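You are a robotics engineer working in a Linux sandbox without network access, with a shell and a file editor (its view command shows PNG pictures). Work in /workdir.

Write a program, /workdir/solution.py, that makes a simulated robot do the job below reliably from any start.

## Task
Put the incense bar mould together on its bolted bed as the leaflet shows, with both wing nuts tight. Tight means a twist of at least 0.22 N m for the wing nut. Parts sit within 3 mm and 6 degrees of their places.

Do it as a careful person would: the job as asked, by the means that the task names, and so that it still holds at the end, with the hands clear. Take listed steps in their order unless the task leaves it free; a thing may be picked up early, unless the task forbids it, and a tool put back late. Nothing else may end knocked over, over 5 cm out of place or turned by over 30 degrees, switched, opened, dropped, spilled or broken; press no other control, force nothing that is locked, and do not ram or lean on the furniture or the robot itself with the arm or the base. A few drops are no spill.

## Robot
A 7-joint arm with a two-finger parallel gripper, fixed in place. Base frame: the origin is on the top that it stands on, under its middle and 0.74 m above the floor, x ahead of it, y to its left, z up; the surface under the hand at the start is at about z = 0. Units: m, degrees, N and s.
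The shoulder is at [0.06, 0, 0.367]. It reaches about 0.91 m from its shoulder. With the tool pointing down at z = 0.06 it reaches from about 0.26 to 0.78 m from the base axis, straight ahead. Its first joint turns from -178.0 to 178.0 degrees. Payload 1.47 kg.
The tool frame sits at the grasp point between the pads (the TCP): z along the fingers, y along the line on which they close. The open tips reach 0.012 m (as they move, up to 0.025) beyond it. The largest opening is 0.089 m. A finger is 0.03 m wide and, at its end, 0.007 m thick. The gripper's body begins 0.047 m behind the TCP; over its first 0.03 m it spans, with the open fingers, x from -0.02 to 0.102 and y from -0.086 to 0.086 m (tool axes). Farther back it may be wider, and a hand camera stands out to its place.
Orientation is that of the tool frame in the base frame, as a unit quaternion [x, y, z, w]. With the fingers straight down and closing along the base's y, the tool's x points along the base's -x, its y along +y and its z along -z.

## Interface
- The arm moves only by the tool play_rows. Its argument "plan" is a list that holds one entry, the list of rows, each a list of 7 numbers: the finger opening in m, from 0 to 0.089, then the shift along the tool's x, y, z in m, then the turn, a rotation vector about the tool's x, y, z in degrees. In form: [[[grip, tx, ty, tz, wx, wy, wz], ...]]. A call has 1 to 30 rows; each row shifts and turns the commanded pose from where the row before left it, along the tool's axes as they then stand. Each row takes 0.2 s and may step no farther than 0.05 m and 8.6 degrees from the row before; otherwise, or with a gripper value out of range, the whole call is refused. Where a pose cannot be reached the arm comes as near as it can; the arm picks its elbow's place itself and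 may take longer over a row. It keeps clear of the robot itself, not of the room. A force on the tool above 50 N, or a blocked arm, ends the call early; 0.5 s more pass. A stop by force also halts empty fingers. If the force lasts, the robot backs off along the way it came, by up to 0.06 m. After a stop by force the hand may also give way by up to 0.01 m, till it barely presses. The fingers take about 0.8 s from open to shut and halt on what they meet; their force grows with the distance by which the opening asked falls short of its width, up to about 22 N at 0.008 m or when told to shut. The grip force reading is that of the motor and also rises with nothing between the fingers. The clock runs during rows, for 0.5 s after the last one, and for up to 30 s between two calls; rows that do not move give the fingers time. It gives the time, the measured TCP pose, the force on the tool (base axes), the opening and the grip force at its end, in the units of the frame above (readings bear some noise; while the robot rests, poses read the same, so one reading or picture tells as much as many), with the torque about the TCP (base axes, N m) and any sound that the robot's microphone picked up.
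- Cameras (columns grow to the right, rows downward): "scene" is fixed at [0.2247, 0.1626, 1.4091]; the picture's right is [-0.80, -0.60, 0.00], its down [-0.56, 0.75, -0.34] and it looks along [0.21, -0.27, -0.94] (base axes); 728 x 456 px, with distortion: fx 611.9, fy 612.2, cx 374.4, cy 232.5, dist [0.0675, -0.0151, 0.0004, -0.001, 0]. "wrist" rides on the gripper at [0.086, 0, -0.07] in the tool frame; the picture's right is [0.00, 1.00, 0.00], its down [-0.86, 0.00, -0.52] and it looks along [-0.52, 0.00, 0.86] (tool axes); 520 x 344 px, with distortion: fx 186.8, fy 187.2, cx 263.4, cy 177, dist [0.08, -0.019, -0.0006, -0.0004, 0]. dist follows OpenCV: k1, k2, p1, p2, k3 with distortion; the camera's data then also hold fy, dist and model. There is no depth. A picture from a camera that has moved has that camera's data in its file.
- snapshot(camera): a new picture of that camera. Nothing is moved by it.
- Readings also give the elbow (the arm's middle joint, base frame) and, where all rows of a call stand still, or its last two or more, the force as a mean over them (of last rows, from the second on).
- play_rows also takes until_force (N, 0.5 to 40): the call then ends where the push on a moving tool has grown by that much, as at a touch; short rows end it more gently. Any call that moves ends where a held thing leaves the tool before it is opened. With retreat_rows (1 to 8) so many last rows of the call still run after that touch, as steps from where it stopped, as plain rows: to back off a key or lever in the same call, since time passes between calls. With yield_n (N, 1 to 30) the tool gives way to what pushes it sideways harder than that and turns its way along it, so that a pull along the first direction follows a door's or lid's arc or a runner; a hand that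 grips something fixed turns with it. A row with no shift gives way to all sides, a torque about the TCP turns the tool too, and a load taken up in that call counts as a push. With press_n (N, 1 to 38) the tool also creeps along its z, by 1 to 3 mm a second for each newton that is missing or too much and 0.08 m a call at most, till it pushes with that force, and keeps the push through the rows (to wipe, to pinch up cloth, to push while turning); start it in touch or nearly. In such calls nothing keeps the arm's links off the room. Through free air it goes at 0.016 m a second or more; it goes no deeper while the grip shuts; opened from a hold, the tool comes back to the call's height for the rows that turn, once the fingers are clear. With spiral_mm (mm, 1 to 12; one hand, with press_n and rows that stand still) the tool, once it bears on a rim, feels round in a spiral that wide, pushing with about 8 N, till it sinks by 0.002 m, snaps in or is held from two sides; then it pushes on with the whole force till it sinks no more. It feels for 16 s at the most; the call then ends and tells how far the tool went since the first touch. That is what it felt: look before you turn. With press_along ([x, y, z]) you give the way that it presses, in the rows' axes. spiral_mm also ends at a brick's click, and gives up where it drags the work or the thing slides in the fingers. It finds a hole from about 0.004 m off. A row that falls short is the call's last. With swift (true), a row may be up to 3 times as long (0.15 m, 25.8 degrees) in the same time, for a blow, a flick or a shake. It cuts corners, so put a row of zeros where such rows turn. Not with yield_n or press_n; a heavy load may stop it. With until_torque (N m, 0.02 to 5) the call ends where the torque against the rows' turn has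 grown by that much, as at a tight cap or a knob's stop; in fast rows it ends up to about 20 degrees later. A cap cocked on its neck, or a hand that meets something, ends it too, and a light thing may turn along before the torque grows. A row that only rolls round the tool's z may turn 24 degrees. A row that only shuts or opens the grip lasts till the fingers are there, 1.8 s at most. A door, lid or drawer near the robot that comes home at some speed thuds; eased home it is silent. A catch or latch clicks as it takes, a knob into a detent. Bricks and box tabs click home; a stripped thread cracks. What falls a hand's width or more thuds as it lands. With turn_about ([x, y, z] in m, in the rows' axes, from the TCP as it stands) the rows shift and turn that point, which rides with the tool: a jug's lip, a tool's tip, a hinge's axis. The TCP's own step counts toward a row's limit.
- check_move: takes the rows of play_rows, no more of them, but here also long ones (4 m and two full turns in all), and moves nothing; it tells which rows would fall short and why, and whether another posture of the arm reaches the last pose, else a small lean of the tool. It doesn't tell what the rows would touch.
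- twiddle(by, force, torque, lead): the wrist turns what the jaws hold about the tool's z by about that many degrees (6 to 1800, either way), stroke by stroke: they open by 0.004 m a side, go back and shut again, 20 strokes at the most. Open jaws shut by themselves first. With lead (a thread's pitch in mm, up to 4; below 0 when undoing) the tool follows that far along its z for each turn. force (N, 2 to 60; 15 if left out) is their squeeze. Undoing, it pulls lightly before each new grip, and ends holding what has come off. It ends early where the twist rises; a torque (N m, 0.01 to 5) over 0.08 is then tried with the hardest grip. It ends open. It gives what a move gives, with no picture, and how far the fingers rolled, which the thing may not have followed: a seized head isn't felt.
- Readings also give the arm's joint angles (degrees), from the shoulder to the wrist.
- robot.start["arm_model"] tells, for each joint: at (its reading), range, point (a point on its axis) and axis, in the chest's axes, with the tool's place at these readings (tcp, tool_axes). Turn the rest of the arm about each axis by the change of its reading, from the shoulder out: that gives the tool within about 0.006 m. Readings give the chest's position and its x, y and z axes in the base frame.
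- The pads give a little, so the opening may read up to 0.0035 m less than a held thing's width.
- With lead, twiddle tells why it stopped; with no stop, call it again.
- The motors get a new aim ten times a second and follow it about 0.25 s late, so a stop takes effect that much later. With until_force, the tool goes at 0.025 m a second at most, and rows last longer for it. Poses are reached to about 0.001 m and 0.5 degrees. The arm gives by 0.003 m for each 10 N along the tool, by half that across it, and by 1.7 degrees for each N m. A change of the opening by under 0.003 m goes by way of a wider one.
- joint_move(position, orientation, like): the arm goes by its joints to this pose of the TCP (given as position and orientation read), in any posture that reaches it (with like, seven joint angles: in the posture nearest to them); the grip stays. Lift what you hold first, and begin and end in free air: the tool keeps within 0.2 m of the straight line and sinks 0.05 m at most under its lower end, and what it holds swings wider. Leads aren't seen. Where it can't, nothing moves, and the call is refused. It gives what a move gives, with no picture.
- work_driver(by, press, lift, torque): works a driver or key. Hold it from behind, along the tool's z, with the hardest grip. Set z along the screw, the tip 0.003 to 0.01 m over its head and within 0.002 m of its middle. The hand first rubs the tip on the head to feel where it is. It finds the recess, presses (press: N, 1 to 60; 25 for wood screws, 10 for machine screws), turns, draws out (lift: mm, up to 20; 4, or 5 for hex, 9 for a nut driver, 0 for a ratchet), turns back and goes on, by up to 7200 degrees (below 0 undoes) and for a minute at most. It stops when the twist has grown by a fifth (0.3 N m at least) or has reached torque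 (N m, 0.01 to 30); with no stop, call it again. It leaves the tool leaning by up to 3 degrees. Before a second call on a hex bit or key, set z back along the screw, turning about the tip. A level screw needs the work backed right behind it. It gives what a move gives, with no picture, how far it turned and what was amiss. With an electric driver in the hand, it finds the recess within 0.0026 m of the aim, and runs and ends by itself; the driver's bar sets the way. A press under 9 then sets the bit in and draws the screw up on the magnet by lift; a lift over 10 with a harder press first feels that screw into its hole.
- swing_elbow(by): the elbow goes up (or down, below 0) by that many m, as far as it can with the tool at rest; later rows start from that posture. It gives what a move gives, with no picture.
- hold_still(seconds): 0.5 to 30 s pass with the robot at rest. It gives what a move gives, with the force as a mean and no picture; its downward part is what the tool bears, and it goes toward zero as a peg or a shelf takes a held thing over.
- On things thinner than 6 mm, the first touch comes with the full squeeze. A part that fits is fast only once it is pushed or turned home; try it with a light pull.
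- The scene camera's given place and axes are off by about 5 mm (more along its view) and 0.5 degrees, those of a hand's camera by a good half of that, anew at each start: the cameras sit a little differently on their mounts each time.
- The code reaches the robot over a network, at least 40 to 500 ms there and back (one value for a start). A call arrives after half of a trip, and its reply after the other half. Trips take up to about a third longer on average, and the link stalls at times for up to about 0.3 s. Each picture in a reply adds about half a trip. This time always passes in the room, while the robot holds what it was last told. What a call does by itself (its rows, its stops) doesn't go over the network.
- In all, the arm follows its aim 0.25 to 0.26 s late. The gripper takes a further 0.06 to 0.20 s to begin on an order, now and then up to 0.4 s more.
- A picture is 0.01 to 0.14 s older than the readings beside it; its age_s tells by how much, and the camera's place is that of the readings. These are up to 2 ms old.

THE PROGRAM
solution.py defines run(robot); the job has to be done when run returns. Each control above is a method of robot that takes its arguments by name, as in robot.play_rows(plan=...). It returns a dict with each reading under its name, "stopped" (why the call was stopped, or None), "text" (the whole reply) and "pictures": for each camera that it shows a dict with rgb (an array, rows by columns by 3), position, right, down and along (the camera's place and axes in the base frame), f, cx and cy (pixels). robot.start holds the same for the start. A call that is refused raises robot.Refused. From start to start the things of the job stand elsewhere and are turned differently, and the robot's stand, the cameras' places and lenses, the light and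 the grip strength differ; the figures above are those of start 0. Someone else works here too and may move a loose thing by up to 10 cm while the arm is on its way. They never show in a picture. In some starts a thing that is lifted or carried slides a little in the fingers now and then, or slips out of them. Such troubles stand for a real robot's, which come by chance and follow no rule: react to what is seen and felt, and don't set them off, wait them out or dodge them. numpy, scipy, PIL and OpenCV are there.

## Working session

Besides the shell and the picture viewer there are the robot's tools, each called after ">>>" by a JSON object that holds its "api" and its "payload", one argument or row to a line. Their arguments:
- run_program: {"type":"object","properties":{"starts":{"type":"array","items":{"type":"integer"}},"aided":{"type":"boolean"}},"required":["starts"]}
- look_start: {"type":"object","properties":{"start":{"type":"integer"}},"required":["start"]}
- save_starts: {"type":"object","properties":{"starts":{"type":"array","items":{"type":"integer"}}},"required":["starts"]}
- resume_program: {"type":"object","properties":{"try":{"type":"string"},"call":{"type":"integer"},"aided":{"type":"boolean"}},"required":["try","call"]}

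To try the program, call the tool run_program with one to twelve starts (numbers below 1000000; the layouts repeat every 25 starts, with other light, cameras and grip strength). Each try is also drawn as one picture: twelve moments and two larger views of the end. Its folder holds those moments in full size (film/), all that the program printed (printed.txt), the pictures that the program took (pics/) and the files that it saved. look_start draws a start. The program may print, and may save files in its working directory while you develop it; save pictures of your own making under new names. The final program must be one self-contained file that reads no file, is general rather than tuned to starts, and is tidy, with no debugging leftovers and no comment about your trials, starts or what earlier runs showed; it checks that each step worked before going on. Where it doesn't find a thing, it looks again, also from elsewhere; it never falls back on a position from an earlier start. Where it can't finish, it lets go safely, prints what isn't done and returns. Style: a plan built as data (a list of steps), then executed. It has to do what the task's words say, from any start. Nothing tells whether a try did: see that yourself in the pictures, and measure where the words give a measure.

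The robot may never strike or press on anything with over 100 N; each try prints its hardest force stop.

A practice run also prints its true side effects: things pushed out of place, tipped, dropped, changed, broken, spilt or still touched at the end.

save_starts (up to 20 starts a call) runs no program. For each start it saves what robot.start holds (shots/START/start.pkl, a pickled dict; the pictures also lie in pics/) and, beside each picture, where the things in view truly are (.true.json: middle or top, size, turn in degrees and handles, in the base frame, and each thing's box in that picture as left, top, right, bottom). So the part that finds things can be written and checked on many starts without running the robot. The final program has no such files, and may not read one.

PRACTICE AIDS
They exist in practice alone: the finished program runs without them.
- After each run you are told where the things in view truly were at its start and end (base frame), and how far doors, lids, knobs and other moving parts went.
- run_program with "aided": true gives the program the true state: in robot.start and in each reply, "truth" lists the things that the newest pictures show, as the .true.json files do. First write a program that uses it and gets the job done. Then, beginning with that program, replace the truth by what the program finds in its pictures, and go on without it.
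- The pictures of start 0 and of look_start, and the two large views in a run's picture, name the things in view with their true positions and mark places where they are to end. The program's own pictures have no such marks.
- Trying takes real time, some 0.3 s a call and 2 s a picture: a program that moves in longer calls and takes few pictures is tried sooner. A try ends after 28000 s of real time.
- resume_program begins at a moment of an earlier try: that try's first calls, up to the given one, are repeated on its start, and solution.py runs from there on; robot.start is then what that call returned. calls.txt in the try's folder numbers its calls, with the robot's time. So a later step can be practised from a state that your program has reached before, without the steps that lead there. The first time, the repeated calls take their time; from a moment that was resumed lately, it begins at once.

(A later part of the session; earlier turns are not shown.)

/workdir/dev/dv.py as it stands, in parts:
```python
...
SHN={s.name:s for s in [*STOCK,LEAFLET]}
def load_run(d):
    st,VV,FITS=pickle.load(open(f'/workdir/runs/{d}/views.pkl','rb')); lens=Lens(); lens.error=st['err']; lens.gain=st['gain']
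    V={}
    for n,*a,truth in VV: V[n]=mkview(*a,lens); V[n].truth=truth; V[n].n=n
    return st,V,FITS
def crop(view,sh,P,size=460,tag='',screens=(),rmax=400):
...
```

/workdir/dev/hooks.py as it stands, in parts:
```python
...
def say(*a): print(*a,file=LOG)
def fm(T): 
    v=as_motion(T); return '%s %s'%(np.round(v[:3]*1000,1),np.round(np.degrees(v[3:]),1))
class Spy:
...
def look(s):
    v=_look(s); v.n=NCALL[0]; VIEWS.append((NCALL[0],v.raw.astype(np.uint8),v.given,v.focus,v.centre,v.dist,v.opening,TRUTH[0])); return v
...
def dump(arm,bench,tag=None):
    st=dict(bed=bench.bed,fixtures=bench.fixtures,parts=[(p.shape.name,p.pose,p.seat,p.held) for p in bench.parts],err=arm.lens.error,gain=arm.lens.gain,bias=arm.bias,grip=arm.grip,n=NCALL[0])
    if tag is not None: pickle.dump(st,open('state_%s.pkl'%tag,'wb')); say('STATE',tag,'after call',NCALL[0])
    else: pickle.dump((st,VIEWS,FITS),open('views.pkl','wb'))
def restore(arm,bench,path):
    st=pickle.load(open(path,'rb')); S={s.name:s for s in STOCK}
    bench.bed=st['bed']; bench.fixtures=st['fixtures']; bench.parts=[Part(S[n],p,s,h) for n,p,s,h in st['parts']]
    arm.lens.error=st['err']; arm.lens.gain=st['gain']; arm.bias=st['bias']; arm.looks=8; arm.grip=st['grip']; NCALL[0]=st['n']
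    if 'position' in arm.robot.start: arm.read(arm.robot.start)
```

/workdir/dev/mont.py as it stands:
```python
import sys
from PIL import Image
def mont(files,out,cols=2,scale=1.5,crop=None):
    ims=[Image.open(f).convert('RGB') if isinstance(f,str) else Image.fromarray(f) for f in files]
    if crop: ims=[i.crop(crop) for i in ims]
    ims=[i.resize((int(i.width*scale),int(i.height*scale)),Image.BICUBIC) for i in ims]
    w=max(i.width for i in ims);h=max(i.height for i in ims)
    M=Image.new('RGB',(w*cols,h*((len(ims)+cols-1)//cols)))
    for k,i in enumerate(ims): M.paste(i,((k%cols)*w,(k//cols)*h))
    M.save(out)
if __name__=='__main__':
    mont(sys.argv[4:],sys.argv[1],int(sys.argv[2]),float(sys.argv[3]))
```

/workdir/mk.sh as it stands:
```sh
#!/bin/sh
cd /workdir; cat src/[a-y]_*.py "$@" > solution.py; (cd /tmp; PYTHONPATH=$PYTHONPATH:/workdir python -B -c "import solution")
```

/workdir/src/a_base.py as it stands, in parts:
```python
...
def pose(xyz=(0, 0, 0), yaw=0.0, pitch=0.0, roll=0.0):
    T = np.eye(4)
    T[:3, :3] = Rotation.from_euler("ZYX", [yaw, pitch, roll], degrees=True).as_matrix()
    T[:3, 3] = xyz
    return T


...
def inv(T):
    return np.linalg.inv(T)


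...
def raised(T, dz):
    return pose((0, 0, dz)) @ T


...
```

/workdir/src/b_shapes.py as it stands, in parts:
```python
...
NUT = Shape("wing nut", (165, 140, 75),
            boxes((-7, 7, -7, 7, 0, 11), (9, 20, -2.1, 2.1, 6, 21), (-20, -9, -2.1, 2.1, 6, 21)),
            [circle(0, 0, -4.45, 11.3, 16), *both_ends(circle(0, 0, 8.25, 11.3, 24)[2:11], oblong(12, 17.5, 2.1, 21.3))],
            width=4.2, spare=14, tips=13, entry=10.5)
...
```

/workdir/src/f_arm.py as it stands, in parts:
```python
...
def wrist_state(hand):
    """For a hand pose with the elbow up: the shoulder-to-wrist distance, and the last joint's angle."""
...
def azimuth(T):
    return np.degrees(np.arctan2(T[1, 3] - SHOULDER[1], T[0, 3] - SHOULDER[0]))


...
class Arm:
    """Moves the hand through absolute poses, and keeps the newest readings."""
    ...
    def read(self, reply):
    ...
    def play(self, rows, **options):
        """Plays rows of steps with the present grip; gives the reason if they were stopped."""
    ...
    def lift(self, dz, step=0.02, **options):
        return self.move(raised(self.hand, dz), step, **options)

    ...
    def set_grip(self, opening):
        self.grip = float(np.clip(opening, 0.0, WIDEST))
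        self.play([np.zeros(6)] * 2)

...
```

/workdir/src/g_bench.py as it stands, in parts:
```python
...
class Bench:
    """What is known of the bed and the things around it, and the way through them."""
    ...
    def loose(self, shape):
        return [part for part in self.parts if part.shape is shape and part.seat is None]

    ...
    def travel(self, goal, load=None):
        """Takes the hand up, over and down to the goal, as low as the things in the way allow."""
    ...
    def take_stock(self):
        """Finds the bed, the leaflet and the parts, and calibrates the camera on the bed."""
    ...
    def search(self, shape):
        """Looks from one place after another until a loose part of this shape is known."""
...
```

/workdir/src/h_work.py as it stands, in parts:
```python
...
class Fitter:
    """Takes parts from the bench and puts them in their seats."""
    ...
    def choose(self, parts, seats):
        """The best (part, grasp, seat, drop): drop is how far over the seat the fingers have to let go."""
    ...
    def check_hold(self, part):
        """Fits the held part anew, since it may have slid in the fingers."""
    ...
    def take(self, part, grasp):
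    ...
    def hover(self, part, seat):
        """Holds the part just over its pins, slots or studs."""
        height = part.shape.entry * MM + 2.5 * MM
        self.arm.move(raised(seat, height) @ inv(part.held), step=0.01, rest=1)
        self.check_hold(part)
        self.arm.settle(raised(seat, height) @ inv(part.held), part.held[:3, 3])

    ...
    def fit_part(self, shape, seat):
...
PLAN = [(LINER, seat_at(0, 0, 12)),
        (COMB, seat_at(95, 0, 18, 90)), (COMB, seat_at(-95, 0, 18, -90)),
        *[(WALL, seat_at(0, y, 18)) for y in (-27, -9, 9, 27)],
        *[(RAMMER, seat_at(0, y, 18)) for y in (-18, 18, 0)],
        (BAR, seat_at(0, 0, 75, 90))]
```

View /workdir/runs/011_start5/film.png

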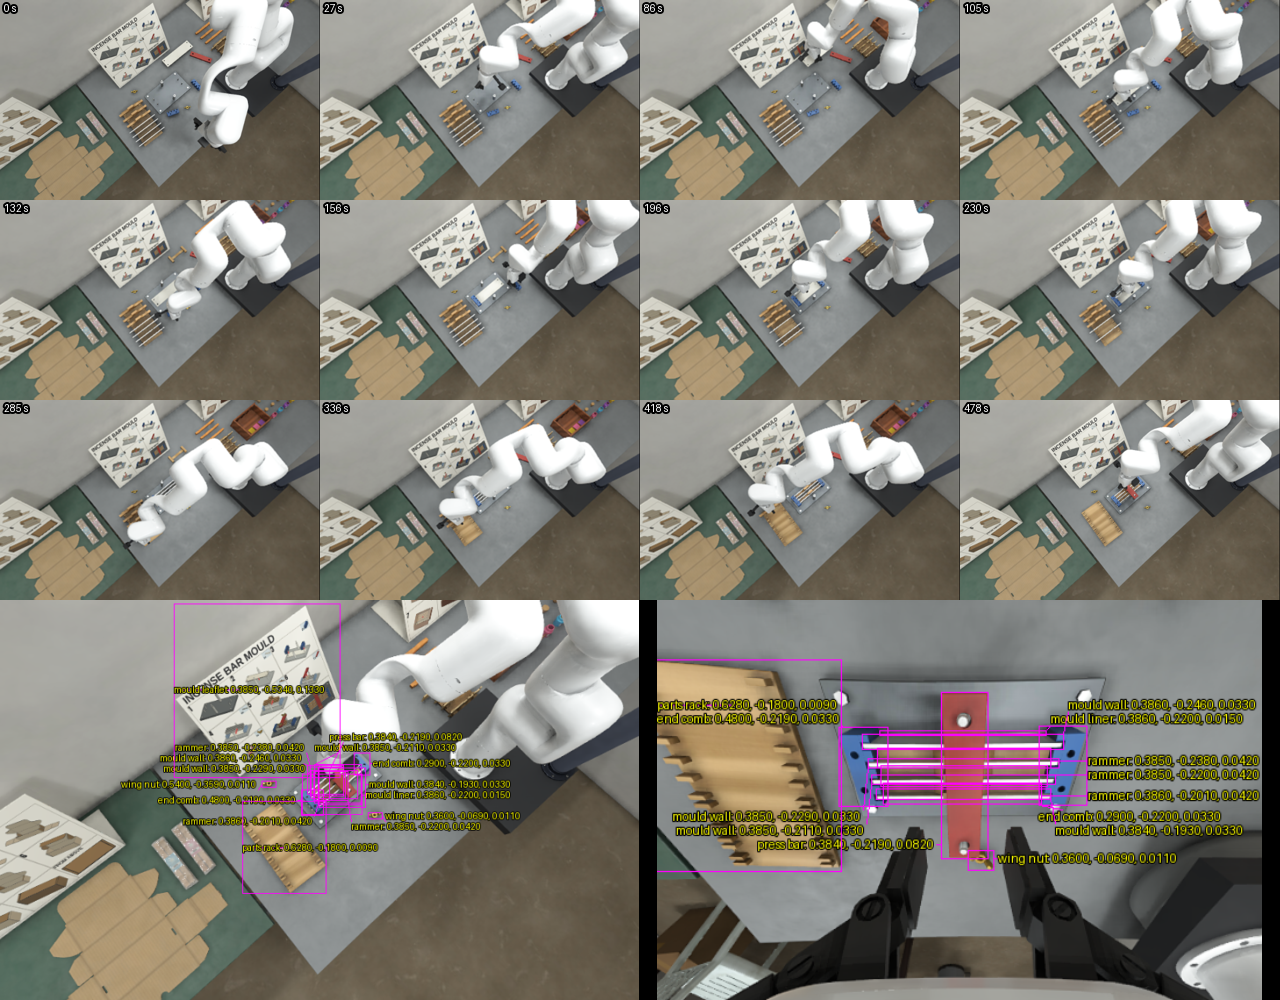

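```bash
cd /workdir; grep -n STATE runs/011_start5/log.txt; sed -n '/STATE 3 /,/STATE 4 /p;/STATE 7 /,$p' runs/011_start5/log.txt | sed 's/ J \[[^]]*\]//; s/mean force.*//' | cut -c1-190
```

```text
13:STATE 0 after call 19
63:STATE 1 after call 54
102:STATE 2 after call 81
136:STATE 3 after call 103
172:STATE 4 after call 127
214:STATE 5 after call 157
252:STATE 6 after call 183
307:STATE 7 after call 220
348:STATE 8 after call 249
412:STATE 9 after call 295
450:STATE 10 after call 321
489:STATE 11 after call 348
STATE 3 after call 103
fit_part wall
choose
  chose [ 630. -137.    8.] grasp [-30.   0.  44.] lean 0 drop 0.0 span/roll [array([544.,  -9.]), array([360., -35.])] cpu 1.2
take wall
  #104 t182 play n15 d[ 191.6 -334.3   17.9] r[-10.4  11.9 -85.8]  p [ 659.2 -138.1  110.2] F [0.2, -0.2, 0.6] T [0.01, 0.02, -0.01] w13.7
  fit check_place wall [105] m0.86 s1.00 moved [ 0.2  0.1 -0. ] [-0.   0.  -0.1]
  #106 t183 play n4 d[ 1.7  0.8 41.7] r[ 0.  -0.1  0.2]  p [ 661.2 -140.9   68.5] F [-0.6, -0.3, 0.3] T [0.02, 0.02, 0.02] w13.7
  fit check_place wall [107] m0.92 s0.63 moved [ 0.2  0.1 -0. ] [-0.  -0.   0.1]
  #108 t185 play n2 d[-1.1 -1.9 -0. ] r[ 0.  0. -0.]  p [ 660.9 -137.7   68.6] F [0.2, 0.6, -0.4] T [-0.02, 0.02, 0.02] w13.7
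  #109 t186 play n2 d[0.1 1.  0. ] r[0. 0. 0.]  p [ 660.1 -138.8   68.7] F [0.2, 0.2, -0.3] T [0.01, 0.03, -0.03] w13.7
  #110 t187 play n1 d[-0.1  0.  16.3] r[0. 0. 0.] {'until_force': 5} p [ 660.5 -138.9   52.7] F [-0.3, -0.1, -0.1] T [-0.01, -0.01, 0.03] w13.7
  #111 t189 play n2 d[0. 0. 0.] r[0. 0. 0.]  p [ 660.5 -139.    52.7] F [-0.1, 0.1, 0.9] T [0.01, 0.02, 0.0] w4.2 
  #112 t190 play n3 d[ -0.1  -0.1 -14. ] r[ 0.  0. -0.]  p [ 661.1 -140.2   66.1] F [0.5, 0.1, -0.8] T [-0.02, -0.02, 0.0] w4.2
insert wall
  #113 t194 play n16 d[-241.5  114.9  -45.8] r[-0.4 -0.1 -3.7]  p [ 417.3 -243.2  114.6] F [0.7, -0.1, -0.4] T [-0.02, -0.02, 0.02] w4.2
  fit check_hold wall [114] m0.68 s0.32 moved [-0.4  0.7  0.2] [-0.1  0.2 -0.3]
hover wall
  #115 t196 play n4 d[-2.5  2.6 20.3] r[ 0.2 -0.3 -0.4]  p [ 413.3 -247.1   93.3] F [0.3, 0.7, -0.9] T [0.04, 0.01, -0.03] w4.2
  fit check_hold wall [116] m0.76 s0.32 moved [ 0.4 -0.3 -0.2] [ 0.  -0.3  0.2]
  #117 t197 play n2 d[ 2. -1. -0.] r[-0. -0.  0.]  p [ 415.3 -245.9   94.1] F [-0.4, -0.8, -0.1] T [-0.01, -0.02, -0.03] w4.2
lower wall
  #118 t198 play n1 d[0.  0.  7.1] r[0. 0. 0.] {'until_force': 5} p [ 414.5 -246.6   86.3] F [0.5, 0.0, -1.1] T [-0.03, -0.02, -0.01] w4.2
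  #119 t199 play n1 d[0.  0.  8.3] r[ 0. -0. -0.] {'until_force': 5} p [ 414.  -245.9   77.3] F [1.0, -0.5, -0.3] T [-0.02, -0.02, -0.02] w4.2
  #120 t200 play n1 d[0.  0.  8.3] r[0. 0. 0.] {'until_force': 5} p [ 413.7 -245.9   68.5] F [0.1, 1.3, -1.5] T [-0.03, -0.03, 0.02] w4.2
  #121 t202 play n1 d[1.  0.  7.2] r[0. 0. 0.] {'until_force': 5} p [ 415.  -246.6   62.6] F [-0.6, 0.1, 2.4] T [0.05, -0.11, 0.06] w4.2
  -> lower True
let_go wall
  #122 t203 play n2 d[0. 0. 0.] r[0. 0. 0.]  p [ 414.4 -246.    61.5] F [0.0, 0.3, -0.6] T [0.01, 0.0, -0.04] w14.3 
check_seat wall
  #123 t204 play n3 d[ -0.1  -0.  -25. ] r[ 0. -0. -0.]  p [ 414.8 -246.8   86.6] F [0.4, 0.1, -0.1] T [0.0, 0.02, 0.04] w14.3
  #125 t206 play n6 d[ -0.3  -0.  -50. ] r[0. 0. 0.]  p [ 414.2 -247.9  137.2] F [0.4, 0.5, 0.0] T [0.0, -0.01, -0.02] w14.3
  fit check_seat wall [124, 126] m1.00 s0.83 moved [ 0.2  0.2 -0.2] [-0.  -0.1  0.3]
  -> check_seat True
  -> fit_part True
  #127 t208 play n1 d[0. 0. 0.] r[0. 0. 0.]  p [ 414.3 -247.9  137.1] F [0.3, 0.4, -0.3] T [-0.01, -0.03, 0.01] w14.3 
STATE 4 after call 127
STATE 7 after call 220
fit_part rammer
choose
  chose [ 626. -206.    8.] grasp [-0. -0. 59.] lean 0 drop 0.0 span/roll [array([528., -16.]), array([329., -36.])] cpu 1.2
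take rammer
  #221 t325 play n8 d[212.7   6.6   8.2] r[ 0.1 -0.5  3.8]  p [ 626.9 -206.3  129.7] F [0.1, 1.2, 0.5] T [-0.03, -0.04, 0.03] w24.9
  fit check_place rammer [222] m0.90 s0.86 moved [-0.1  0.4 -0. ] [ 0.   0.  -0.1]
  #223 t327 play n4 d[-0.9 -0.3 44.5] r[0.1 0.1 0.1]  p [ 626.7 -204.6   84.4] F [-0.6, 0.4, 0.0] T [0.02, 0.0, -0.01] w24.9
  fit check_place rammer [224] m0.61 s0.84 moved [ 0.1 -0.1 -0. ] [-0.  0. -0.]
  #225 t328 play n2 d[0.1 1.  0. ] r[ 0. -0.  0.]  p [ 626.7 -206.2   84.7] F [-0.2, 0.0, 0.7] T [0.0, 0.03, 0.01] w24.9
  #226 t330 play n1 d[-0.  -0.  17.2] r[-0. -0.  0.] {'until_force': 5} p [ 626.9 -204.9   66.3] F [0.0, 1.2, 0.4] T [0.02, 0.0, -0.04] w24.9
  #227 t331 play n2 d[0.1 1.  0. ] r[-0. -0.  0.]  p [ 627.5 -205.5   66.3] F [-0.5, 0.0, -0.2] T [-0.01, 0.01, 0.01] w24.9
  #228 t332 play n2 d[-1.   0.1  0. ] r[-0. -0.  0.]  p [ 626.6 -206.6   66.2] F [0.4, 0.0, -0.4] T [-0.01, 0.0, 0.01] w24.9
  #229 t333 play n2 d[-0.1 -1.  -1. ] r[-0. -0.  0.]  p [ 625.9 -205.9   67. ] F [0.2, 0.0, 0.2] T [0.01, -0.01, 0.02] w24.9
  #230 t335 play n2 d[0. 0. 0.] r[0. 0. 0.]  p [ 625.9 -205.9   66.9] F [-0.3, -0.4, 0.3] T [0.0, 0.01, 0.0] w12.4 
  #231 t336 play n3 d[  0.   0. -14.] r[-0. -0.  0.]  p [ 625.4 -205.5   81.2] F [0.4, -0.6, 0.0] T [0.0, 0.0, 0.0] w12.4
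insert rammer
  #232 t340 play n15 d[-239.1   41.3  -45. ] r[ 0.1  0.  -3.8]  p [ 385.4 -237.8  126.4] F [1.1, 0.7, -0.4] T [0.01, 0.01, 0.01] w12.4
  fit check_hold rammer [233] m0.79 s0.57 moved [ 0.2  0.1 -1.1] [-0.  -0.8 -0.2]
hover rammer
  #234 t342 play n3 d[-2.2  0.1 16.3] r[-0.1  0.7 -0.3]  p [ 382.5 -237.9  110.9] F [-0.4, 0.6, -1.0] T [0.0, 0.01, -0.01] w12.4
  fit check_hold rammer [235] m0.74 s0.57 moved [-0.   0.  -0.2] [-0.  -0.1 -0. ]
  #236 t343 play n2 d[1. 0. 0.] r[-0.  0.  0.]  p [ 383.3 -236.9  110.4] F [0.4, 0.3, -1.0] T [0.01, 0.01, 0.01] w12.4
  #237 t344 play n2 d[-0.  1.  0.] r[ 0. -0. -0.]  p [ 383.5 -238.8  110.1] F [-0.2, -0.2, -0.7] T [0.01, -0.01, -0.02] w12.4
  #238 t345 play n2 d[ 0. -1. -0.] r[ 0. -0. -0.]  p [ 383.5 -238.8  110.1] F [-1.4, 0.1, -0.5] T [0.02, 0.03, -0.02] w12.4
  #239 t346 play n2 d[ 0. -1. -0.] r[ 0. -0. -0.]  p [ 384.  -237.8  110. ] F [0.4, -0.1, -0.4] T [-0.04, 0.02, 0.0] w12.4
lower rammer
  #240 t347 play n1 d[-0.1 -0.   7.4] r[ 0. -0. -0.] {'until_force': 5} p [ 384.6 -236.2  101.4] F [0.1, -0.7, -0.6] T [-0.01, 0.02, 0.04] w12.4
  #241 t348 play n1 d[-1.1  1.   7.8] r[ 0. -0. -0.] {'until_force': 5} p [ 383.9 -237.3   94.8] F [-0.2, 0.2, -0.6] T [0.02, -0.01, -0.01] w12.4
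  #242 t350 play n1 d[-0.2 -0.  10.2] r[ 0. -0. -0.] {'until_force': 5} p [ 383.4 -237.4   83.5] F [-0.7, 0.4, -0.8] T [-0.01, 0.01, -0.05] w12.4
  #243 t350 play n1 d[-0.1 -0.   6.6] r[0. 0. 0.] {'until_force': 5} p [ 383.8 -237.6   78. ] F [-0.8, 0.3, 2.0] T [0.02, 0.18, -0.01] w12.4
  -> lower True
let_go rammer
  #244 t352 play n2 d[0. 0. 0.] r[0. 0. 0.]  p [ 383.8 -237.5   77. ] F [0.3, 0.3, 0.4] T [0.03, 0.01, 0.0] w24.6 
check_seat rammer
  #245 t354 play n4 d[  0.3   0.  -25. ] r[ 0. -0.  0.]  p [ 382.1 -237.2  103.4] F [-0.7, -0.4, 0.1] T [-0.02, -0.03, 0.01] w24.6
  #247 t356 play n6 d[  0.6   0.1 -50. ] r[0. 0. 0.]  p [ 381.8 -238.5  152.5] F [-0.9, 0.2, 0.0] T [-0.02, 0.05, -0.01] w24.6
  fit check_seat rammer [246, 248] m0.78 s0.67 moved [ 0.8 -0.6 -0.4] [-0.5 -0.3 -0.8]
  -> check_seat True
  -> fit_part True
  #249 t357 play n1 d[0. 0. 0.] r[0. 0. 0.]  p [ 381.8 -238.4  152.3] F [0.0, -0.1, -0.2] T [0.0, 0.02, -0.04] w24.6 
STATE 8 after call 249
fit_part rammer
choose
  chose [ 623. -245.    8.] grasp [-0. -0. 59.] lean 0 drop 0.0 span/roll [array([541., -20.]), array([309., -32.])] cpu 0.9
take rammer
  #250 t360 play n9 d[241.3  -0.2  28.6] r[ 0.1 -0.8  3.8]  p [ 624.4 -245.2  123.4] F [0.3, -0.2, -0.9] T [-0.02, 0.02, -0.02] w24.6
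  fit check_place rammer [251] m0.90 s0.86 moved [-0.1  0.6 -0. ] [-0.   0.  -0.1]
  #252 t362 play n4 d[-0.4  0.1 38.2] r[ 0.3 -0.   0.2]  p [ 625.5 -244.9   87.1] F [0.1, 0.3, -0.6] T [0.01, 0.0, -0.02] w24.6
  fit check_place rammer [253] m0.68 s0.84 moved [ 0.4 -0.2 -0. ] [ 0.   0.  -0.1]
  #254 t364 play n2 d[-1.9  1.1  2. ] r[-0.5 -0.  -0. ]  p [ 623.9 -246.7   85.3] F [-0.4, 0.7, 0.3] T [0.0, 0.03, 0.01] w24.6
  #255 t365 play n2 d[-0.1 -1.  -0. ] r[ 0.5 -0.   0.5]  p [ 623.  -245.    85.5] F [0.0, -0.2, 0.5] T [-0.01, 0.01, -0.01] w24.6
  #256 t366 play n2 d[ 0.1  1.  -0. ] r[-0.5  0.  -0. ]  p [ 622.3 -245.9   85.2] F [1.0, 0.2, -0.1] T [0.02, 0.01, 0.02] w24.6
  #257 t367 play n2 d[ 1.  -0.1 -0. ] r[0. 0. 0.]  p [ 623.4 -246.2   85.1] F [0.1, 0.2, -0.2] T [-0.01, -0.02, 0.02] w24.6
  #258 t369 play n1 d[ 0.1 -0.  17.6] r[0. 0. 0.] {'until_force': 5} p [ 623.4 -244.7   67.3] F [-0.2, -0.1, -0.2] T [-0.02, 0.0, 0.0] w24.6
  #259 t370 play n2 d[0.1 1.  0. ] r[ 0.5 -0.   0. ]  p [ 623.9 -245.8   67.6] F [0.1, 0.0, 0.1] T [0.02, -0.01, -0.02] w24.6
  #260 t371 play n2 d[0. 0. 0.] r[-0.5  0.  -0. ]  p [ 623.1 -245.4   67.2] F [-0.1, 0.5, 0.1] T [-0.01, 0.02, 0.01] w24.6
  #261 t372 play n2 d[ 0.  0. -0.] r[ 0.5 -0.   0. ]  p [ 623.3 -245.4   67.3] F [0.2, 0.3, 1.2] T [-0.02, 0.0, -0.02] w24.6
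  #262 t373 play n2 d[ 0. -0.  0.] r[-0.5  0.  -0. ]  p [ 622.5 -246.    67.5] F [0.6, -0.1, -0.1] T [-0.03, 0.02, 0.02] w24.6
  #263 t374 play n2 d[0. 0. 0.] r[0. 0. 0.]  p [ 622.6 -246.    67.5] F [-0.3, 1.1, 0.6] T [0.0, -0.01, -0.01] w12.3 
  #264 t376 play n3 d[  0.    0.1 -14. ] r[ 0. -0.  0.]  p [ 623.4 -246.1   81.4] F [0.3, -0.8, -1.3] T [0.0, -0.02, 0.0] w12.3
insert rammer
  #265 t380 play n15 d[-240.7  -34.1  -46. ] r[ 0.3  0.  -4.1]  p [ 383.2 -199.6  128.8] F [-0.6, -0.7, -0.5] T [0.0, 0.02, -0.04] w12.3
  fit check_hold rammer [266] m0.60 s0.57 moved [-0.1  0.6 -1.2] [-0.  -0.7 -0.1]
hover rammer
  #267 t381 play n3 d[-0.1  1.6 18.3] r[-0.2  1.  -0.1]  p [ 383.8 -202.4  111.1] F [0.1, -0.5, 1.2] T [-0.01, -0.13, -0.04] w12.3
  fit check_hold rammer [268] m0.56 s0.57 moved [ 0.3 -0.1 -1.1] [ 0.  -1.   0.2]
  #269 t383 play n2 d[-2. -1. -0.] r[ 0.   0.5 -0. ]  p [ 380.8 -201.4  110.5] F [-0.4, 0.1, 1.1] T [-0.01, -0.01, -0.01] w12.3
  #270 t384 play n2 d[ 2.  -0.   0.1] r[0. 0. 0.]  p [ 383.7 -201.8  110.1] F [-0.1, 0.3, 0.0] T [-0.02, 0.03, 0.01] w12.3
  #271 t385 play n2 d[-0.9 -1.  -2. ] r[0. 0. 0.]  p [ 382.7 -201.1  111.6] F [-0.7, -0.6, -1.0] T [-0.02, -0.01, -0.02] w12.3
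lower rammer
  #272 t386 play n1 d[-0.2 -0.   7.5] r[0. 0. 0.] {'until_force': 5} p [ 382.  -201.   104.2] F [0.3, -1.2, -0.9] T [-0.03, -0.02, 0.03] w12.3
  #273 t387 play n1 d[-0.2 -0.   9.1] r[0. 0. 0.] {'until_force': 5} p [ 382.2 -201.    96. ] F [0.0, 0.5, -0.6] T [-0.02, 0.01, 0.03] w12.3
  #274 t388 play n1 d[-0.3 -0.   9.9] r[0. 0. 0.] {'until_force': 5} p [ 382.5 -201.2   85.6] F [-0.5, -1.2, -0.3] T [-0.04, 0.01, 0.03] w12.3
  #275 t389 play n1 d[-0.2 -0.   7.2] r[0. 0. 0.] {'until_force': 5} p [ 383.7 -201.5   82.7] F [0.2, -0.8, 0.4] T [-0.01, -0.01, 0.01] w12.3 stopped in row 1: the force on the tool changed 
  -> lower False
  #276 t391 play n3 d[  0.6   0.1 -28.9] r[0. 0. 0.]  p [ 381.1 -200.   112.5] F [-0.1, 0.6, 0.8] T [0.02, 0.1, -0.07] w12.3
hover rammer
  #277 t392 play n2 d[0.2 1.2 0.9] r[-0.4  0.5 -0.1]  p [ 382.1 -201.4  112.7] F [-0.3, 0.3, 3.0] T [0.04, 0.23, -0.02] w12.3
  fit check_hold rammer [278] m0.72 s0.57 moved [ 0.8 -0.3 -2.1] [ 0.1 -1.5 -0.1]
  #279 t393 play n2 d[-2.  0. -1.] r[-0.  2.  0.]  p [ 381.  -201.9  113.6] F [0.6, 0.1, 3.6] T [0.02, 0.33, -0.04] w12.3
  #280 t394 play n2 d[0. 0. 0.] r[ 0.5 -0.5  0. ]  p [ 380.6 -201.7  113.3] F [0.9, -0.2, 3.0] T [-0.02, 0.18, 0.02] w12.3
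lower rammer
  #281 t396 play n1 d[-0.4  0.   7.1] r[-0. -0. -0.] {'until_force': 5} p [ 381.2 -202.1  111.5] F [2.3, -0.5, 0.4] T [-0.05, -0.14, 0.03] w12.3 stopped in row 1: the force on the tool chang
  -> lower False
  #282 t396 play n1 d[ 0.1 -0.  -2.1] r[ 0.  0. -0.]  p [ 380.2 -201.1  113.7] F [2.6, -1.4, -0.9] T [-0.06, -0.17, 0.05] w12.3
hover rammer
  #283 t398 play n2 d[2.2 0.5 0.2] r[-0.1 -0.4  0.1]  p [ 382.2 -201.5  113.3] F [-0.3, -0.1, -0.4] T [-0.01, 0.01, 0.03] w12.3
  fit check_hold rammer [284] m0.63 s0.57 moved [ 1.  -0.3 -1.2] [-0.  -0.8 -0.1]
  #285 t399 play n2 d[ 0.1  1.  -1. ] r[0. 1. 0.]  p [ 382.6 -202.2  114.4] F [0.0, 0.2, 0.1] T [0.03, -0.01, -0.03] w12.3
lower rammer
  #286 t400 play n1 d[-0.5  0.   7.1] r[0. 0. 0.] {'until_force': 5} p [ 382.8 -202.8  107.8] F [0.4, 0.1, -1.3] T [0.02, -0.04, 0.01] w12.3
  #287 t401 play n1 d[-0.7 -0.   9.5] r[ 0. -0. -0.] {'until_force': 5} p [ 383.1 -203.2   98.8] F [0.1, -0.3, 0.0] T [-0.01, 0.01, 0.01] w12.3
  #288 t402 play n1 d[-0.7 -1.   9.5] r[0. 0. 0.] {'until_force': 5} p [ 383.1 -203.3   89.3] F [0.5, 0.7, -0.1] T [0.03, 0.02, 0.02] w12.3
  #289 t404 play n1 d[-0.6 -1.   7.7] r[ 0. -0. -0.] {'until_force': 5} p [ 383.6 -201.5   82.4] F [0.7, 1.0, 1.2] T [-0.01, 0.02, -0.05] w12.3 stopped in row 1: the force on the tool change
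  -> lower True
let_go rammer
  #290 t405 play n2 d[0. 0. 0.] r[0. 0. 0.]  p [ 383.1 -200.8   80.8] F [-0.3, -0.6, 0.5] T [0.01, 0.02, 0.0] w25.4 
check_seat rammer
  #291 t407 play n4 d[  1.7   0.  -24.9] r[-0. -0. -0.]  p [ 383.1 -200.1  105.7] F [-0.3, 0.6, 0.2] T [-0.01, -0.02, 0.02] w25.4
  #293 t409 play n6 d[  3.4   0.1 -49.9] r[ 0. -0.  0.]  p [ 381.8 -201.7  156.2] F [-0.3, -0.2, 0.2] T [0.01, 0.01, 0.01] w25.4
  fit check_seat rammer [292, 294] m0.88 s0.57 moved [-0.7 -1.6 -1.6] [-1.1 -0.5 -0.1]
  -> check_seat False
  -> fit_part False
  #295 t410 play n1 d[0. 0. 0.] r[0. 0. 0.]  p [ 381.9 -201.7  156.3] F [-0.4, -0.1, -0.7] T [0.0, 0.01, -0.02] w25.4 
STATE 9 after call 295
fit_part rammer
choose
  chose [ 620. -285.    8.] grasp [-0. -0. 59.] lean 0 drop 14.0 span/roll [array([555., -23.]), array([318., -34.])] cpu 3.2
take rammer
  #296 t416 play n9 d[239.7  76.6  40. ] r[-0.  -4.   3.8]  p [ 623.1 -285.6  127.1] F [0.6, 0.8, -0.1] T [0.01, 0.03, 0.01] w25.4
  fit check_place rammer [297] m0.81 s0.86 moved [ 0.2  0.3 -0. ] [ 0.  0. -0.]
  #298 t418 play n4 d[-1.9 -0.  41.3] r[ 0.  -0.1  0. ]  p [ 620.4 -285.2   85.8] F [0.3, 0.7, 0.9] T [0.0, 0.0, -0.03] w25.4
  fit check_place rammer [299] m0.61 s0.84 moved [-0.  0. -0.] [-0.   0.  -0.1]
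  #300 t419 play n2 d[ 1.  -0.1  0. ] r[ 0. -0.  0.]  p [ 621.3 -284.    85.5] F [0.3, 0.6, 0.9] T [-0.04, -0.02, 0.02] w25.4
  #301 t420 play n2 d[ 0.1  2.  -0. ] r[ 0. -0. -0.]  p [ 621.2 -285.7   85.4] F [0.0, -0.2, -0.1] T [0.01, 0.04, 0.01] w25.4
  #302 t422 play n1 d[-0.   0.1 17.8] r[0. 0. 0.] {'until_force': 5} p [ 621.  -286.8   68.2] F [0.5, -0.5, 0.1] T [0.01, -0.02, -0.01] w25.4
  #303 t423 play n2 d[-0.1 -1.   0. ] r[0. 0. 0.]  p [ 620.6 -285.4   67.2] F [0.2, -0.6, 0.6] T [0.0, 0.03, 0.02] w25.4
  #304 t424 play n2 d[0. 0. 0.] r[0. 0. 0.]  p [ 620.6 -285.4   67.2] F [-1.2, -0.3, -0.7] T [-0.01, 0.02, 0.02] w12.1 
  #305 t426 play n3 d[  0.   -0.1 -14. ] r[0. 0. 0.]  p [ 620.7 -285.3   80.7] F [0.3, 0.3, 0.0] T [0.01, -0.02, 0.01] w12.1
insert rammer
  #306 t429 play n14 d[-238.1  -56.8  -46.3] r[-0.2 -0.  -3.8]  p [ 386.8 -219.4  125. ] F [0.3, 0.0, 0.2] T [0.04, 0.0, 0.0] w12.1
  fit check_hold rammer [307] m0.76 s0.54 moved [ 0.5  0.6 -0.9] [-0.  -1.3  0. ]
hover rammer
  #308 t431 play n3 d[-3.1 -0.6 15. ] r[-0.1  1.6 -0.2]  p [ 382.4 -218.9  110.9] F [0.2, 0.0, -0.2] T [0.02, 0.01, 0.01] w12.1
  fit check_hold rammer [309] m0.82 s0.55 moved [-0.  -0.1  0. ] [ 0.  -0.1 -0.1]
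  #310 t432 play n2 d[ 1. -0.  0.] r[-0. -0.  0.]  p [ 383.4 -218.5  110.7] F [0.2, 0.1, 1.0] T [-0.02, -0.01, 0.01] w12.1
  #311 t433 play n2 d[0. 1. 0.] r[ 0.5  0.  -0. ]  p [ 384.  -220.5  111.2] F [0.2, -0.1, 0.0] T [0.02, 0.01, 0.02] w12.1
  #312 t434 play n2 d[-1. -1.  1.] r[-0.5  0.   0. ]  p [ 382.5 -219.2  110.9] F [0.5, 0.6, -0.7] T [-0.01, -0.05, 0.02] w12.1
  #313 t436 play n2 d[1. 0. 0.] r[0. 0. 0.]  p [ 383.3 -220.   110.7] F [0.9, 0.5, -1.0] T [0.02, 0.02, 0.01] w12.1
lower rammer
  #314 t437 play n1 d[-0.2 -0.   8.3] r[ 0.  0. -0.] {'until_force': 5} p [ 383.1 -219.7  101.8] F [0.2, 0.0, -0.5] T [0.02, 0.0, 0.02] w12.1
  #315 t438 play n1 d[-0.3 -0.  11.1] r[0. 0. 0.] {'until_force': 5} p [ 383.7 -220.    90.8] F [0.8, 0.3, -0.2] T [0.0, 0.0, -0.02] w12.1
  -> lower True
let_go rammer
  #316 t439 play n2 d[0. 0. 0.] r[0. 0. 0.]  p [ 383.6 -220.    90.8] F [-0.3, -0.5, 0.4] T [0.02, 0.0, 0.0] w25.7 
check_seat rammer
  #317 t441 play n3 d[  0.7   0.1 -25. ] r[ 0.  0. -0.]  p [ 383.4 -220.   114.9] F [0.7, -0.6, 0.1] T [0.0, 0.0, -0.03] w25.7
  #319 t443 play n6 d[  1.3   0.1 -50. ] r[0. 0. 0.]  p [ 383.1 -219.8  168.1] F [-0.4, -0.2, 0.4] T [0.01, -0.01, -0.01] w25.7
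  fit check_seat rammer [318, 320] m0.67 s0.85 moved [-0.1  1.9 -0.5] [ 1.7 -0.3  0.4]
  -> check_seat True
  -> fit_part True
  #321 t444 play n1 d[0. 0. 0.] r[0. 0. 0.]  p [ 383.1 -219.7  167.8] F [-0.1, 0.9, -0.6] T [-0.02, 0.03, -0.01] w25.7 
STATE 10 after call 321
fit_part press bar
choose
  chose [  63. -259.   -0.] grasp [-0. -0. 28.] lean 0 drop 0.0 span/roll [array([205., -26.]), array([316.,  56.])] cpu 0.5
take press bar
  #322 t448 play n13 d[-280.9  190.3   81.4] r[-0.7 -1.7 63.8]  p [  64.2 -259.4   82.3] F [0.0, 0.2, 1.0] T [-0.03, -0.01, 0.02] w43.6
  fit check_place press bar [323] m0.95 s1.00 moved [ 0.7  0.5 -0. ] [-0.  0.  0.]
  #324 t450 play n4 d[-0.3  0.8 39.9] r[-0.1  0.   0.2]  p [  61.4 -258.1   41.3] F [-1.1, 0.2, -1.5] T [0.0, -0.01, 0.01] w43.6
  fit check_place press bar [325] m0.78 s1.00 moved [-0.   0.1 -0. ] [ 0.  0. -0.]
  #326 t451 play n2 d[ 2.7 -0.9 -0. ] r[ 0.  0. -0.]  p [  64.3 -260.2   41.4] F [0.0, 0.4, 0.1] T [-0.01, -0.01, 0.02] w43.6
  #327 t452 play n2 d[-1.3  0.5  0. ] r[ 0.  0. -0.]  p [  63.3 -259.6   41.1] F [1.0, 0.0, 0.6] T [-0.01, -0.02, 0.0] w43.6
  #328 t454 play n1 d[ 0.  -0.  13.4] r[ 0.  0. -0.] {'until_force': 5} p [  64.7 -259.1   27.5] F [0.5, -0.5, 0.3] T [0.03, 0.01, -0.03] w43.6
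  #329 t455 play n2 d[-0.4  0.9  0. ] r[ 0.  0. -0.]  p [  63.4 -259.1   26.9] F [0.3, -0.2, -0.4] T [0.0, 0.02, 0.02] w43.6
  #330 t456 play n2 d[0. 0. 0.] r[0. 0. 0.]  p [  63.4 -258.9   27. ] F [-0.1, -0.2, -0.2] T [-0.01, 0.01, 0.01] w30.0 
  #331 t458 play n3 d[ -0.   0. -14.] r[ 0.  0. -0.]  p [  62.9 -259.3   41.7] F [-0.7, 0.3, -2.1] T [0.0, -0.01, -0.01] w30.0
insert press bar
  #332 t461 play n15 d[  33.7 -305.9 -102.6] r[ 0.2 -0.  26.2]  p [ 384.4 -220.2  141.9] F [0.4, 0.7, 0.1] T [0.0, -0.03, 0.0] w30.0
  fit check_hold press bar [333] m0.97 s0.83 moved [ 0.1  0.4 -0.8] [-0.   0.1 -0. ]
hover press bar
  #334 t463 play n3 d[-1.  -1.2 14.5] r[-0.2  0.2 -0.2]  p [ 386.5 -220.3  128.9] F [-0.1, -0.4, -1.2] T [0.0, -0.01, 0.0] w30.0
  fit check_hold press bar [335] m0.90 s0.83 moved [ 0.4 -0.  -0.3] [-0.  -0.1 -0. ]
  #336 t464 play n2 d[0. 1. 1.] r[-0. -0. -0.]  p [ 384.4 -220.1  128.3] F [1.6, -0.4, -1.2] T [0.0, -0.03, 0.02] w30.0
  #337 t466 play n2 d[-0. -1. -0.] r[ 0. -0. -0.]  p [ 386.2 -220.   128.9] F [0.4, -0.6, -0.7] T [0.01, -0.01, 0.0] w30.0
  #338 t467 play n2 d[0. 1. 1.] r[ 0. -0. -0.]  p [ 386.1 -219.7  127.3] F [0.7, -0.2, -1.7] T [0.01, 0.0, 0.0] w30.0
  #339 t468 play n2 d[0. 1. 0.] r[ 0. -0. -0.]  p [ 383.9 -219.9  127.8] F [0.6, 0.2, -1.2] T [-0.01, -0.04, -0.02] w30.0
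lower press bar
  #340 t469 play n1 d[-0.  -1.   7.7] r[ 0. -0. -0.] {'until_force': 5} p [ 385.5 -219.7  119.2] F [1.4, -0.2, -0.8] T [0.01, 0.03, -0.01] w30.0
  #341 t470 play n1 d[-0.  -0.   8.1] r[ 0. -0. -0.] {'until_force': 5} p [ 385.  -218.9  113.2] F [-0.4, -0.7, -2.0] T [-0.01, 0.01, -0.01] w30.0
  #342 t471 play n1 d[-0.  -0.  11.3] r[ 0.  0. -0.] {'until_force': 5} p [ 384.3 -218.9  103.1] F [0.1, -1.6, 2.0] T [0.08, 0.0, 0.03] w30.0
  -> lower True
let_go press bar
  #343 t473 play n2 d[0. 0. 0.] r[0. 0. 0.]  p [ 384.2 -218.5  101.3] F [0.4, 0.1, 0.2] T [0.0, 0.02, 0.05] w44.2 
check_seat press bar
  #344 t474 play n3 d[ -0.   0. -25.] r[ 0. -0.  0.]  p [ 384.8 -218.6  126. ] F [-0.7, 0.2, 0.5] T [0.02, -0.01, 0.0] w44.2
  #346 t476 play n6 d[ -0.1   0.1 -50. ] r[-0. -0. -0.]  p [ 384.2 -219.2  176.3] F [-0.1, -0.2, -0.7] T [0.02, 0.0, 0.0] w44.2
  fit check_seat press bar [345, 347] m0.87 s0.85 moved [0.4 1.2 0.4] [-0.1 -0.4 -0.3]
  -> check_seat True
  -> fit_part True
  #348 t478 play n1 d[0. 0. 0.] r[0. 0. 0.]  p [ 384.1 -219.1  176. ] F [0.2, 0.0, -0.3] T [0.03, 0.01, 0.03] w44.2 
STATE 11 after call 348
```

```bash
cd /workdir && python - <<'E'
exec(open('/workdir/dev/dv.py').read())
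st,V,FITS=load_run('011_start5')
print([t for t in V[268].truth if t['name']=='rammer'])
ims=[]
for fn,name,vs,T,P,m,s in FITS:
    if vs[0] in (253,268,292,116):
        ims.append(crop(V[vs[0]],SHN[name],P,700,'%d %s m%.2f'%(vs[0],fn,m)))
mont(ims,'/tmp/m.png',2,1)
E
```

```text
[{'name': 'rammer', 'centre': [0.384, -0.238, 0.042], 'size': [0.164, 0.013, 0.047], 'yaw': 180.0, 'tilt': 0, 'foot_top_z': [0.018, 0.065]}, {'name': 'rammer', 'centre': [0.386, -0.202, 0.07], 'size': [0.164, 0.013, 0.047], 'yaw': 180.0, 'tilt': 1, 'foot_top_z': [0.045, 0.095]}, {'name': 'rammer', 'centre': [0.621, -0.285, 0.032], 'size': [0.164, 0.013, 0.047], 'yaw': 176.0, 'tilt': 0, 'foot_top_z': [0.008, 0.055]}]
```

View /tmp/m.png

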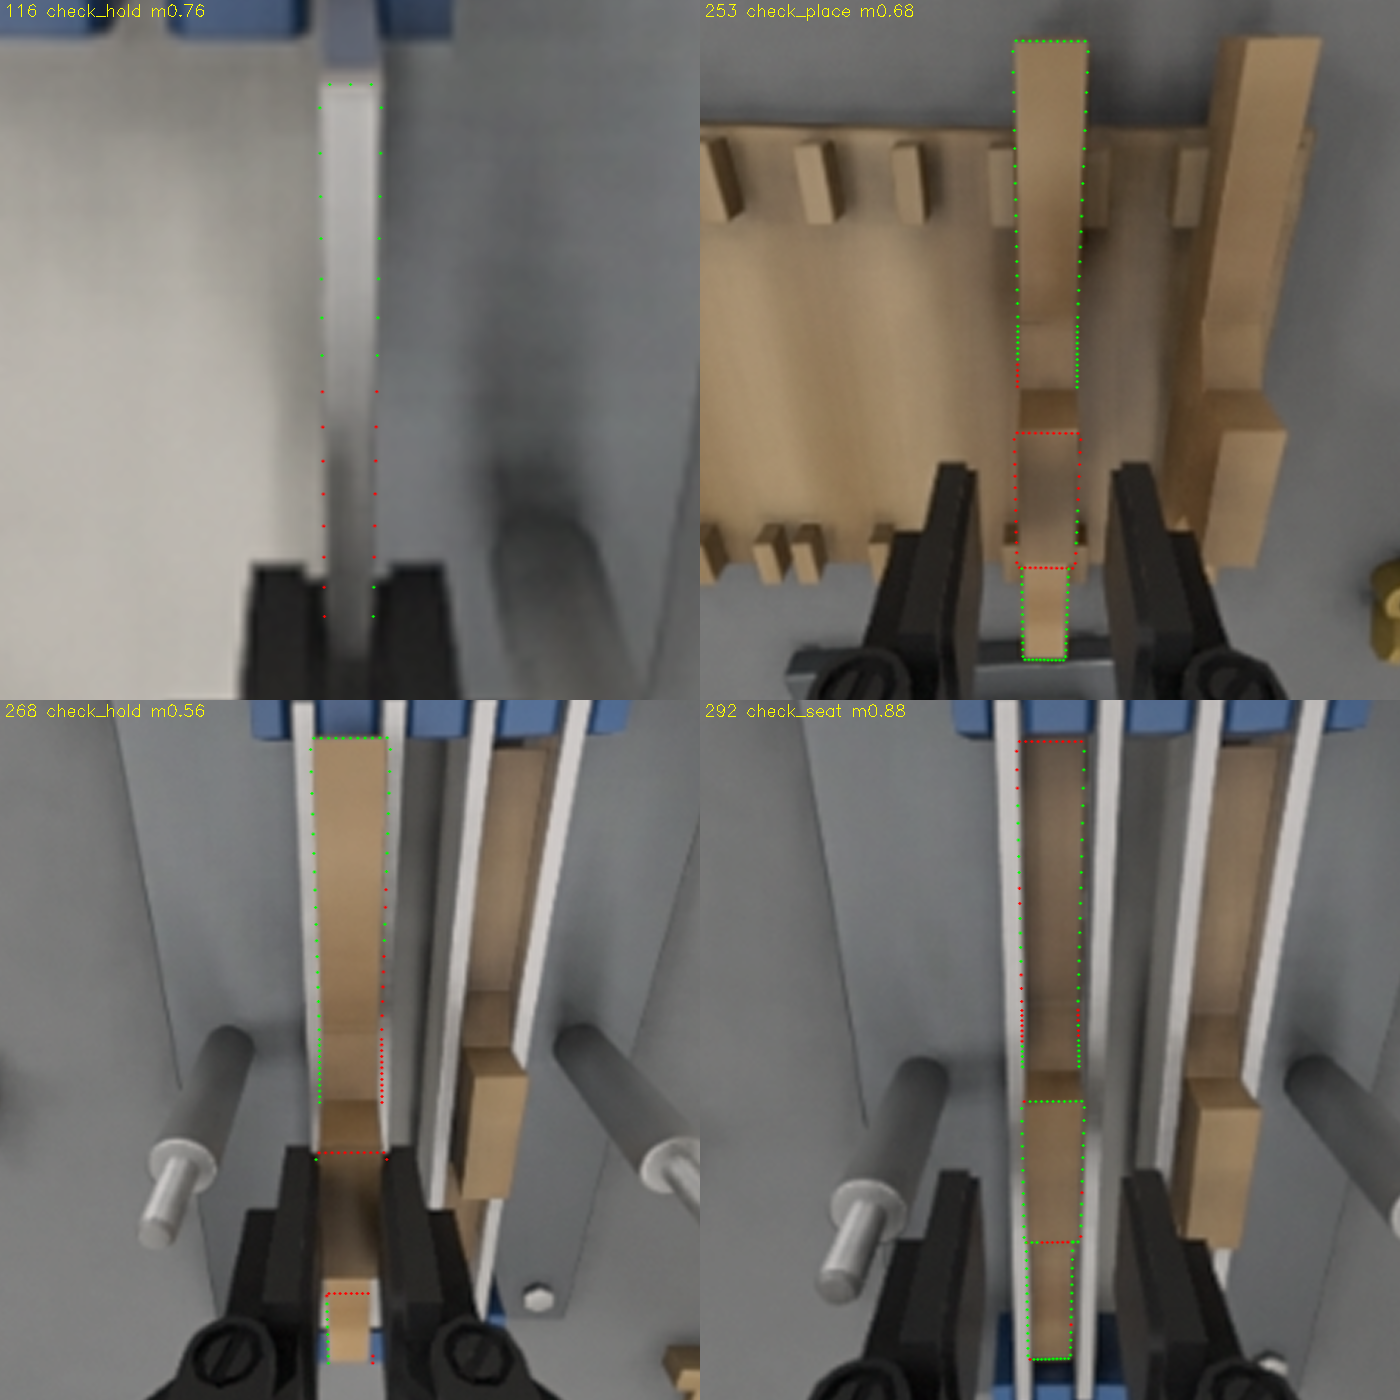

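```bash
cd /workdir && cat > dev/tail_nut.py <<'E'
def run(robot):
    arm=Arm(Spy(robot)); bench=Bench(arm); fitter=Fitter(arm,bench)
    try:
        restore(arm,bench,'/workdir/runs/011_start5/state_11.pkl')
        stud=bench.bed@pose((0,.056,.087))
        seat=pose(stud[:3,3],azimuth(stud)+90)
        part,grasp,seat,drop=fitter.choose(bench.loose(NUT),[seat])
        say('roll',wrist_state(seat@grasp))
        if wrist_state(seat@grasp)[1]>0: seat=seat@pose(yaw=180)
        fitter.take(part,grasp)
        bench.travel(raised(seat,.03)@inv(part.held),part)
        fitter.check_hold(part)
        fitter.hover(part,seat)
        arm.look()
        arm.lift(-.008,step=.002,until_force=4)
        say('nut z',fm(inv(seat)@arm.hand@part.held)); arm.look()
        arm.play([np.zeros(6)]); dump(arm,bench,'nut')
        def rows(*r,**k): return arm.read(arm.robot.play_rows(plan=[[list(map(float,x)) for x in r]],**k))
        for stroke in range(24):
            st=rows(*[[0,0,0,0,0,0,15]]*12,press_n=5,until_torque=.15)
            say('nut z',fm(inv(seat)@arm.hand@part.held),[(t['centre'],t['yaw']) for t in TRUTH[0] if t['name']=='wing nut'])
            if st: break
            rows([.048,0,0,0,0,0,0],*[[.048,0,0,0,0,0,-22.5]]*8,[.048,0,0,0,0,0,0])
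            if stroke<3: arm.look()
            rows([0,0,0,0,0,0,0])
        arm.look()
        arm.grip=0
        arm.play([np.zeros(6)]); dump(arm,bench,'nut2')
    except Exception: traceback.print_exc()
    finally: dump(arm,bench)
E
./mk.sh dev/hooks.py dev/tail_nut.py; tail -3 runs/011_start5/calls.txt | cut -c1-200
```

```text
346 476.4 s play_rows
347 476.6 s snapshot
348 477.7 s play_rows
```

>>> {"api": "resume_program", "payload": {
  "try": "011_start5",
  "call": 348,
  "aided": true
}}

```text
start 5: the program ran to its end; ended at 478 s after 4 calls; force stops 0; side effects: none; picture: runs/012_start5/film.png
truly, at the start (base frame, m): mould liner middle [0.165, -0.375, 0.017], turned 180.0 degrees; end comb middle [0.449, -0.101, 0.015], turned 69.0 degrees; end comb middle [0.221, -0.138, 0.015], turned 179.0 degrees; mould wall middle [0.635, -0.075, 0.023], turned 176.0 degrees; mould wall middle [0.633, -0.106, 0.023], turned 176.0 degrees; mould wall middle [0.631, -0.137, 0.023], turned 176.0 degrees; mould wall middle [0.629, -0.168, 0.023], turned 176.0 degrees; rammer middle [0.626, -0.206, 0.032], turned 176.0 degrees; rammer middle [0.624, -0.246, 0.032], turned 176.0 degrees; rammer middle [0.621, -0.286, 0.032], turned 176.0 degrees; press bar middle [0.064, -0.259, 0.006], turned -154.0 degrees; wing nut middle [0.36, -0.069, 0.011], turned 148.0 degrees; wing nut middle [0.54, -0.359, 0.011], turned 153.0 degrees; parts rack middle [0.628, -0.18, 0.009], turned 176.0 degrees
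truly, at the end (base frame, m): mould liner middle [0.386, -0.22, 0.015], turned 180.0 degrees; end comb middle [0.48, -0.22, 0.033], turned 0.0 degrees; end comb middle [0.29, -0.221, 0.033], turned 179.0 degrees; mould wall middle [0.39, -0.229, 0.048], turned -180.0 degrees; mould wall middle [0.633, -0.106, 0.023], turned 176.0 degrees; mould wall middle [0.385, -0.246, 0.033], turned -180.0 degrees; mould wall middle [0.629, -0.168, 0.023], turned 176.0 degrees; rammer middle [0.626, -0.206, 0.032], turned 176.0 degrees; rammer middle [0.624, -0.246, 0.032], turned 176.0 degrees; rammer middle [0.394, -0.199, 0.04], turned -180.0 degrees; press bar middle [0.064, -0.259, 0.006], turned -154.0 degrees; wing nut middle [0.36, -0.069, 0.011], turned 148.0 degrees; wing nut middle [0.596, -0.354, 0.011], turned 143.0 degrees; parts rack middle [0.628, -0.18, 0.009], turned 176.0 degrees; mould leaflet middle [0.385, -0.534, 0.133], turned 180.0 degrees; rose incense pack middle [0.832, -0.35, 0.008], turned 179.0 degrees
truly, parts that move: brown mailer right inner wall turns from 90 (shut) to 0 (open) degrees: -0 at the start, -0 to -0 on the way, -0 at the end; brown mailer right wall top turns from 90 (shut) to 0 (open) degrees: -0 at the start, -0 to -0 on the way, -0 at the end
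Traceback (most recent call last):
  File "solution.py", line 1052, in run
    fitter.take(part,grasp)
    ~~~~~~~~~~~^^^^^^^^^^^^
  File "solution.py", line 903, in take
    self.check_place(part)
    ~~~~~~~~~~~~~~~~^^^^^^
  File "solution.py", line 884, in check_place
    raise Setback(f"the {part.shape.name} is not where it was")
<run_path>.Setback: the wing nut is not where it was
```

```bash
cd /workdir && cat > dev/tail_nut.py <<'E'
def run(robot):
    arm=Arm(Spy(robot)); bench=Bench(arm); fitter=Fitter(arm,bench)
    def rows(*r,**k): return arm.read(arm.robot.play_rows(plan=[[list(map(float,x)) for x in r]],**k))
    try:
        bench.take_stock()
        for a in range(3):
            try: fitter.fit_part(*PLAN[-1]); break
            except Setback: arm.lift(.04)
        for which,y in enumerate((.056,-.056)):
            stud=bench.bed@pose((0,y,.087))
            for a in range(4):
              try:
                bench.search(NUT)
                seat=pose(stud[:3,3],azimuth(stud)+90)
                part,grasp,seat,drop=fitter.choose(bench.loose(NUT),[seat])
                if wrist_state(seat@grasp)[1]>0: seat=seat@pose(yaw=180)
                say('roll',wrist_state(seat@grasp))
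                fitter.take(part,grasp); break
              except Setback: arm.lift(.04)
            bench.travel(raised(seat,.03)@inv(part.held),part)
            fitter.check_hold(part)
            fitter.hover(part,seat)
            arm.look()
            arm.lift(-.010,step=.002,until_force=4)
            say('nut z',fm(inv(seat)@arm.hand@part.held)); arm.look()
            for stroke in range(24):
                st=rows(*[[0,0,0,0,0,0,15]]*12,press_n=5,until_torque=.15)
                say('nut z',fm(inv(seat)@arm.hand@part.held),[(t['centre'],t['yaw']) for t in TRUTH[0] if t['name']=='wing nut'])
                if st: break
                rows([.048,0,0,0,0,0,0],*[[.048,0,0,0,0,0,-22.5]]*8,[.048,0,0,0,0,0,0])
                if stroke<3: arm.look()
                rows([0,0,0,0,0,0,0])
            arm.look()
            rows(*[[0,0,0,0,0,0,0]]*3)
            for k in range(4 if which==0 else 16):
                rows([0,0,0,0,0,0,3],[0]*7,[0]*7)
                if which==0 and abs(arm.reply['ft_torque'][2])>.3: break
            arm.grip=0; arm.look()
            part.pose=arm.hand@part.held; part.seat=seat; part.held=None
            arm.set_grip(.03); arm.lift(.03); arm.look(); arm.lift(.03); arm.look()
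    except Exception: traceback.print_exc()
    finally: dump(arm,bench)
E
./mk.sh dev/hooks.py dev/tail_nut.py
```

```text
(no output)
```

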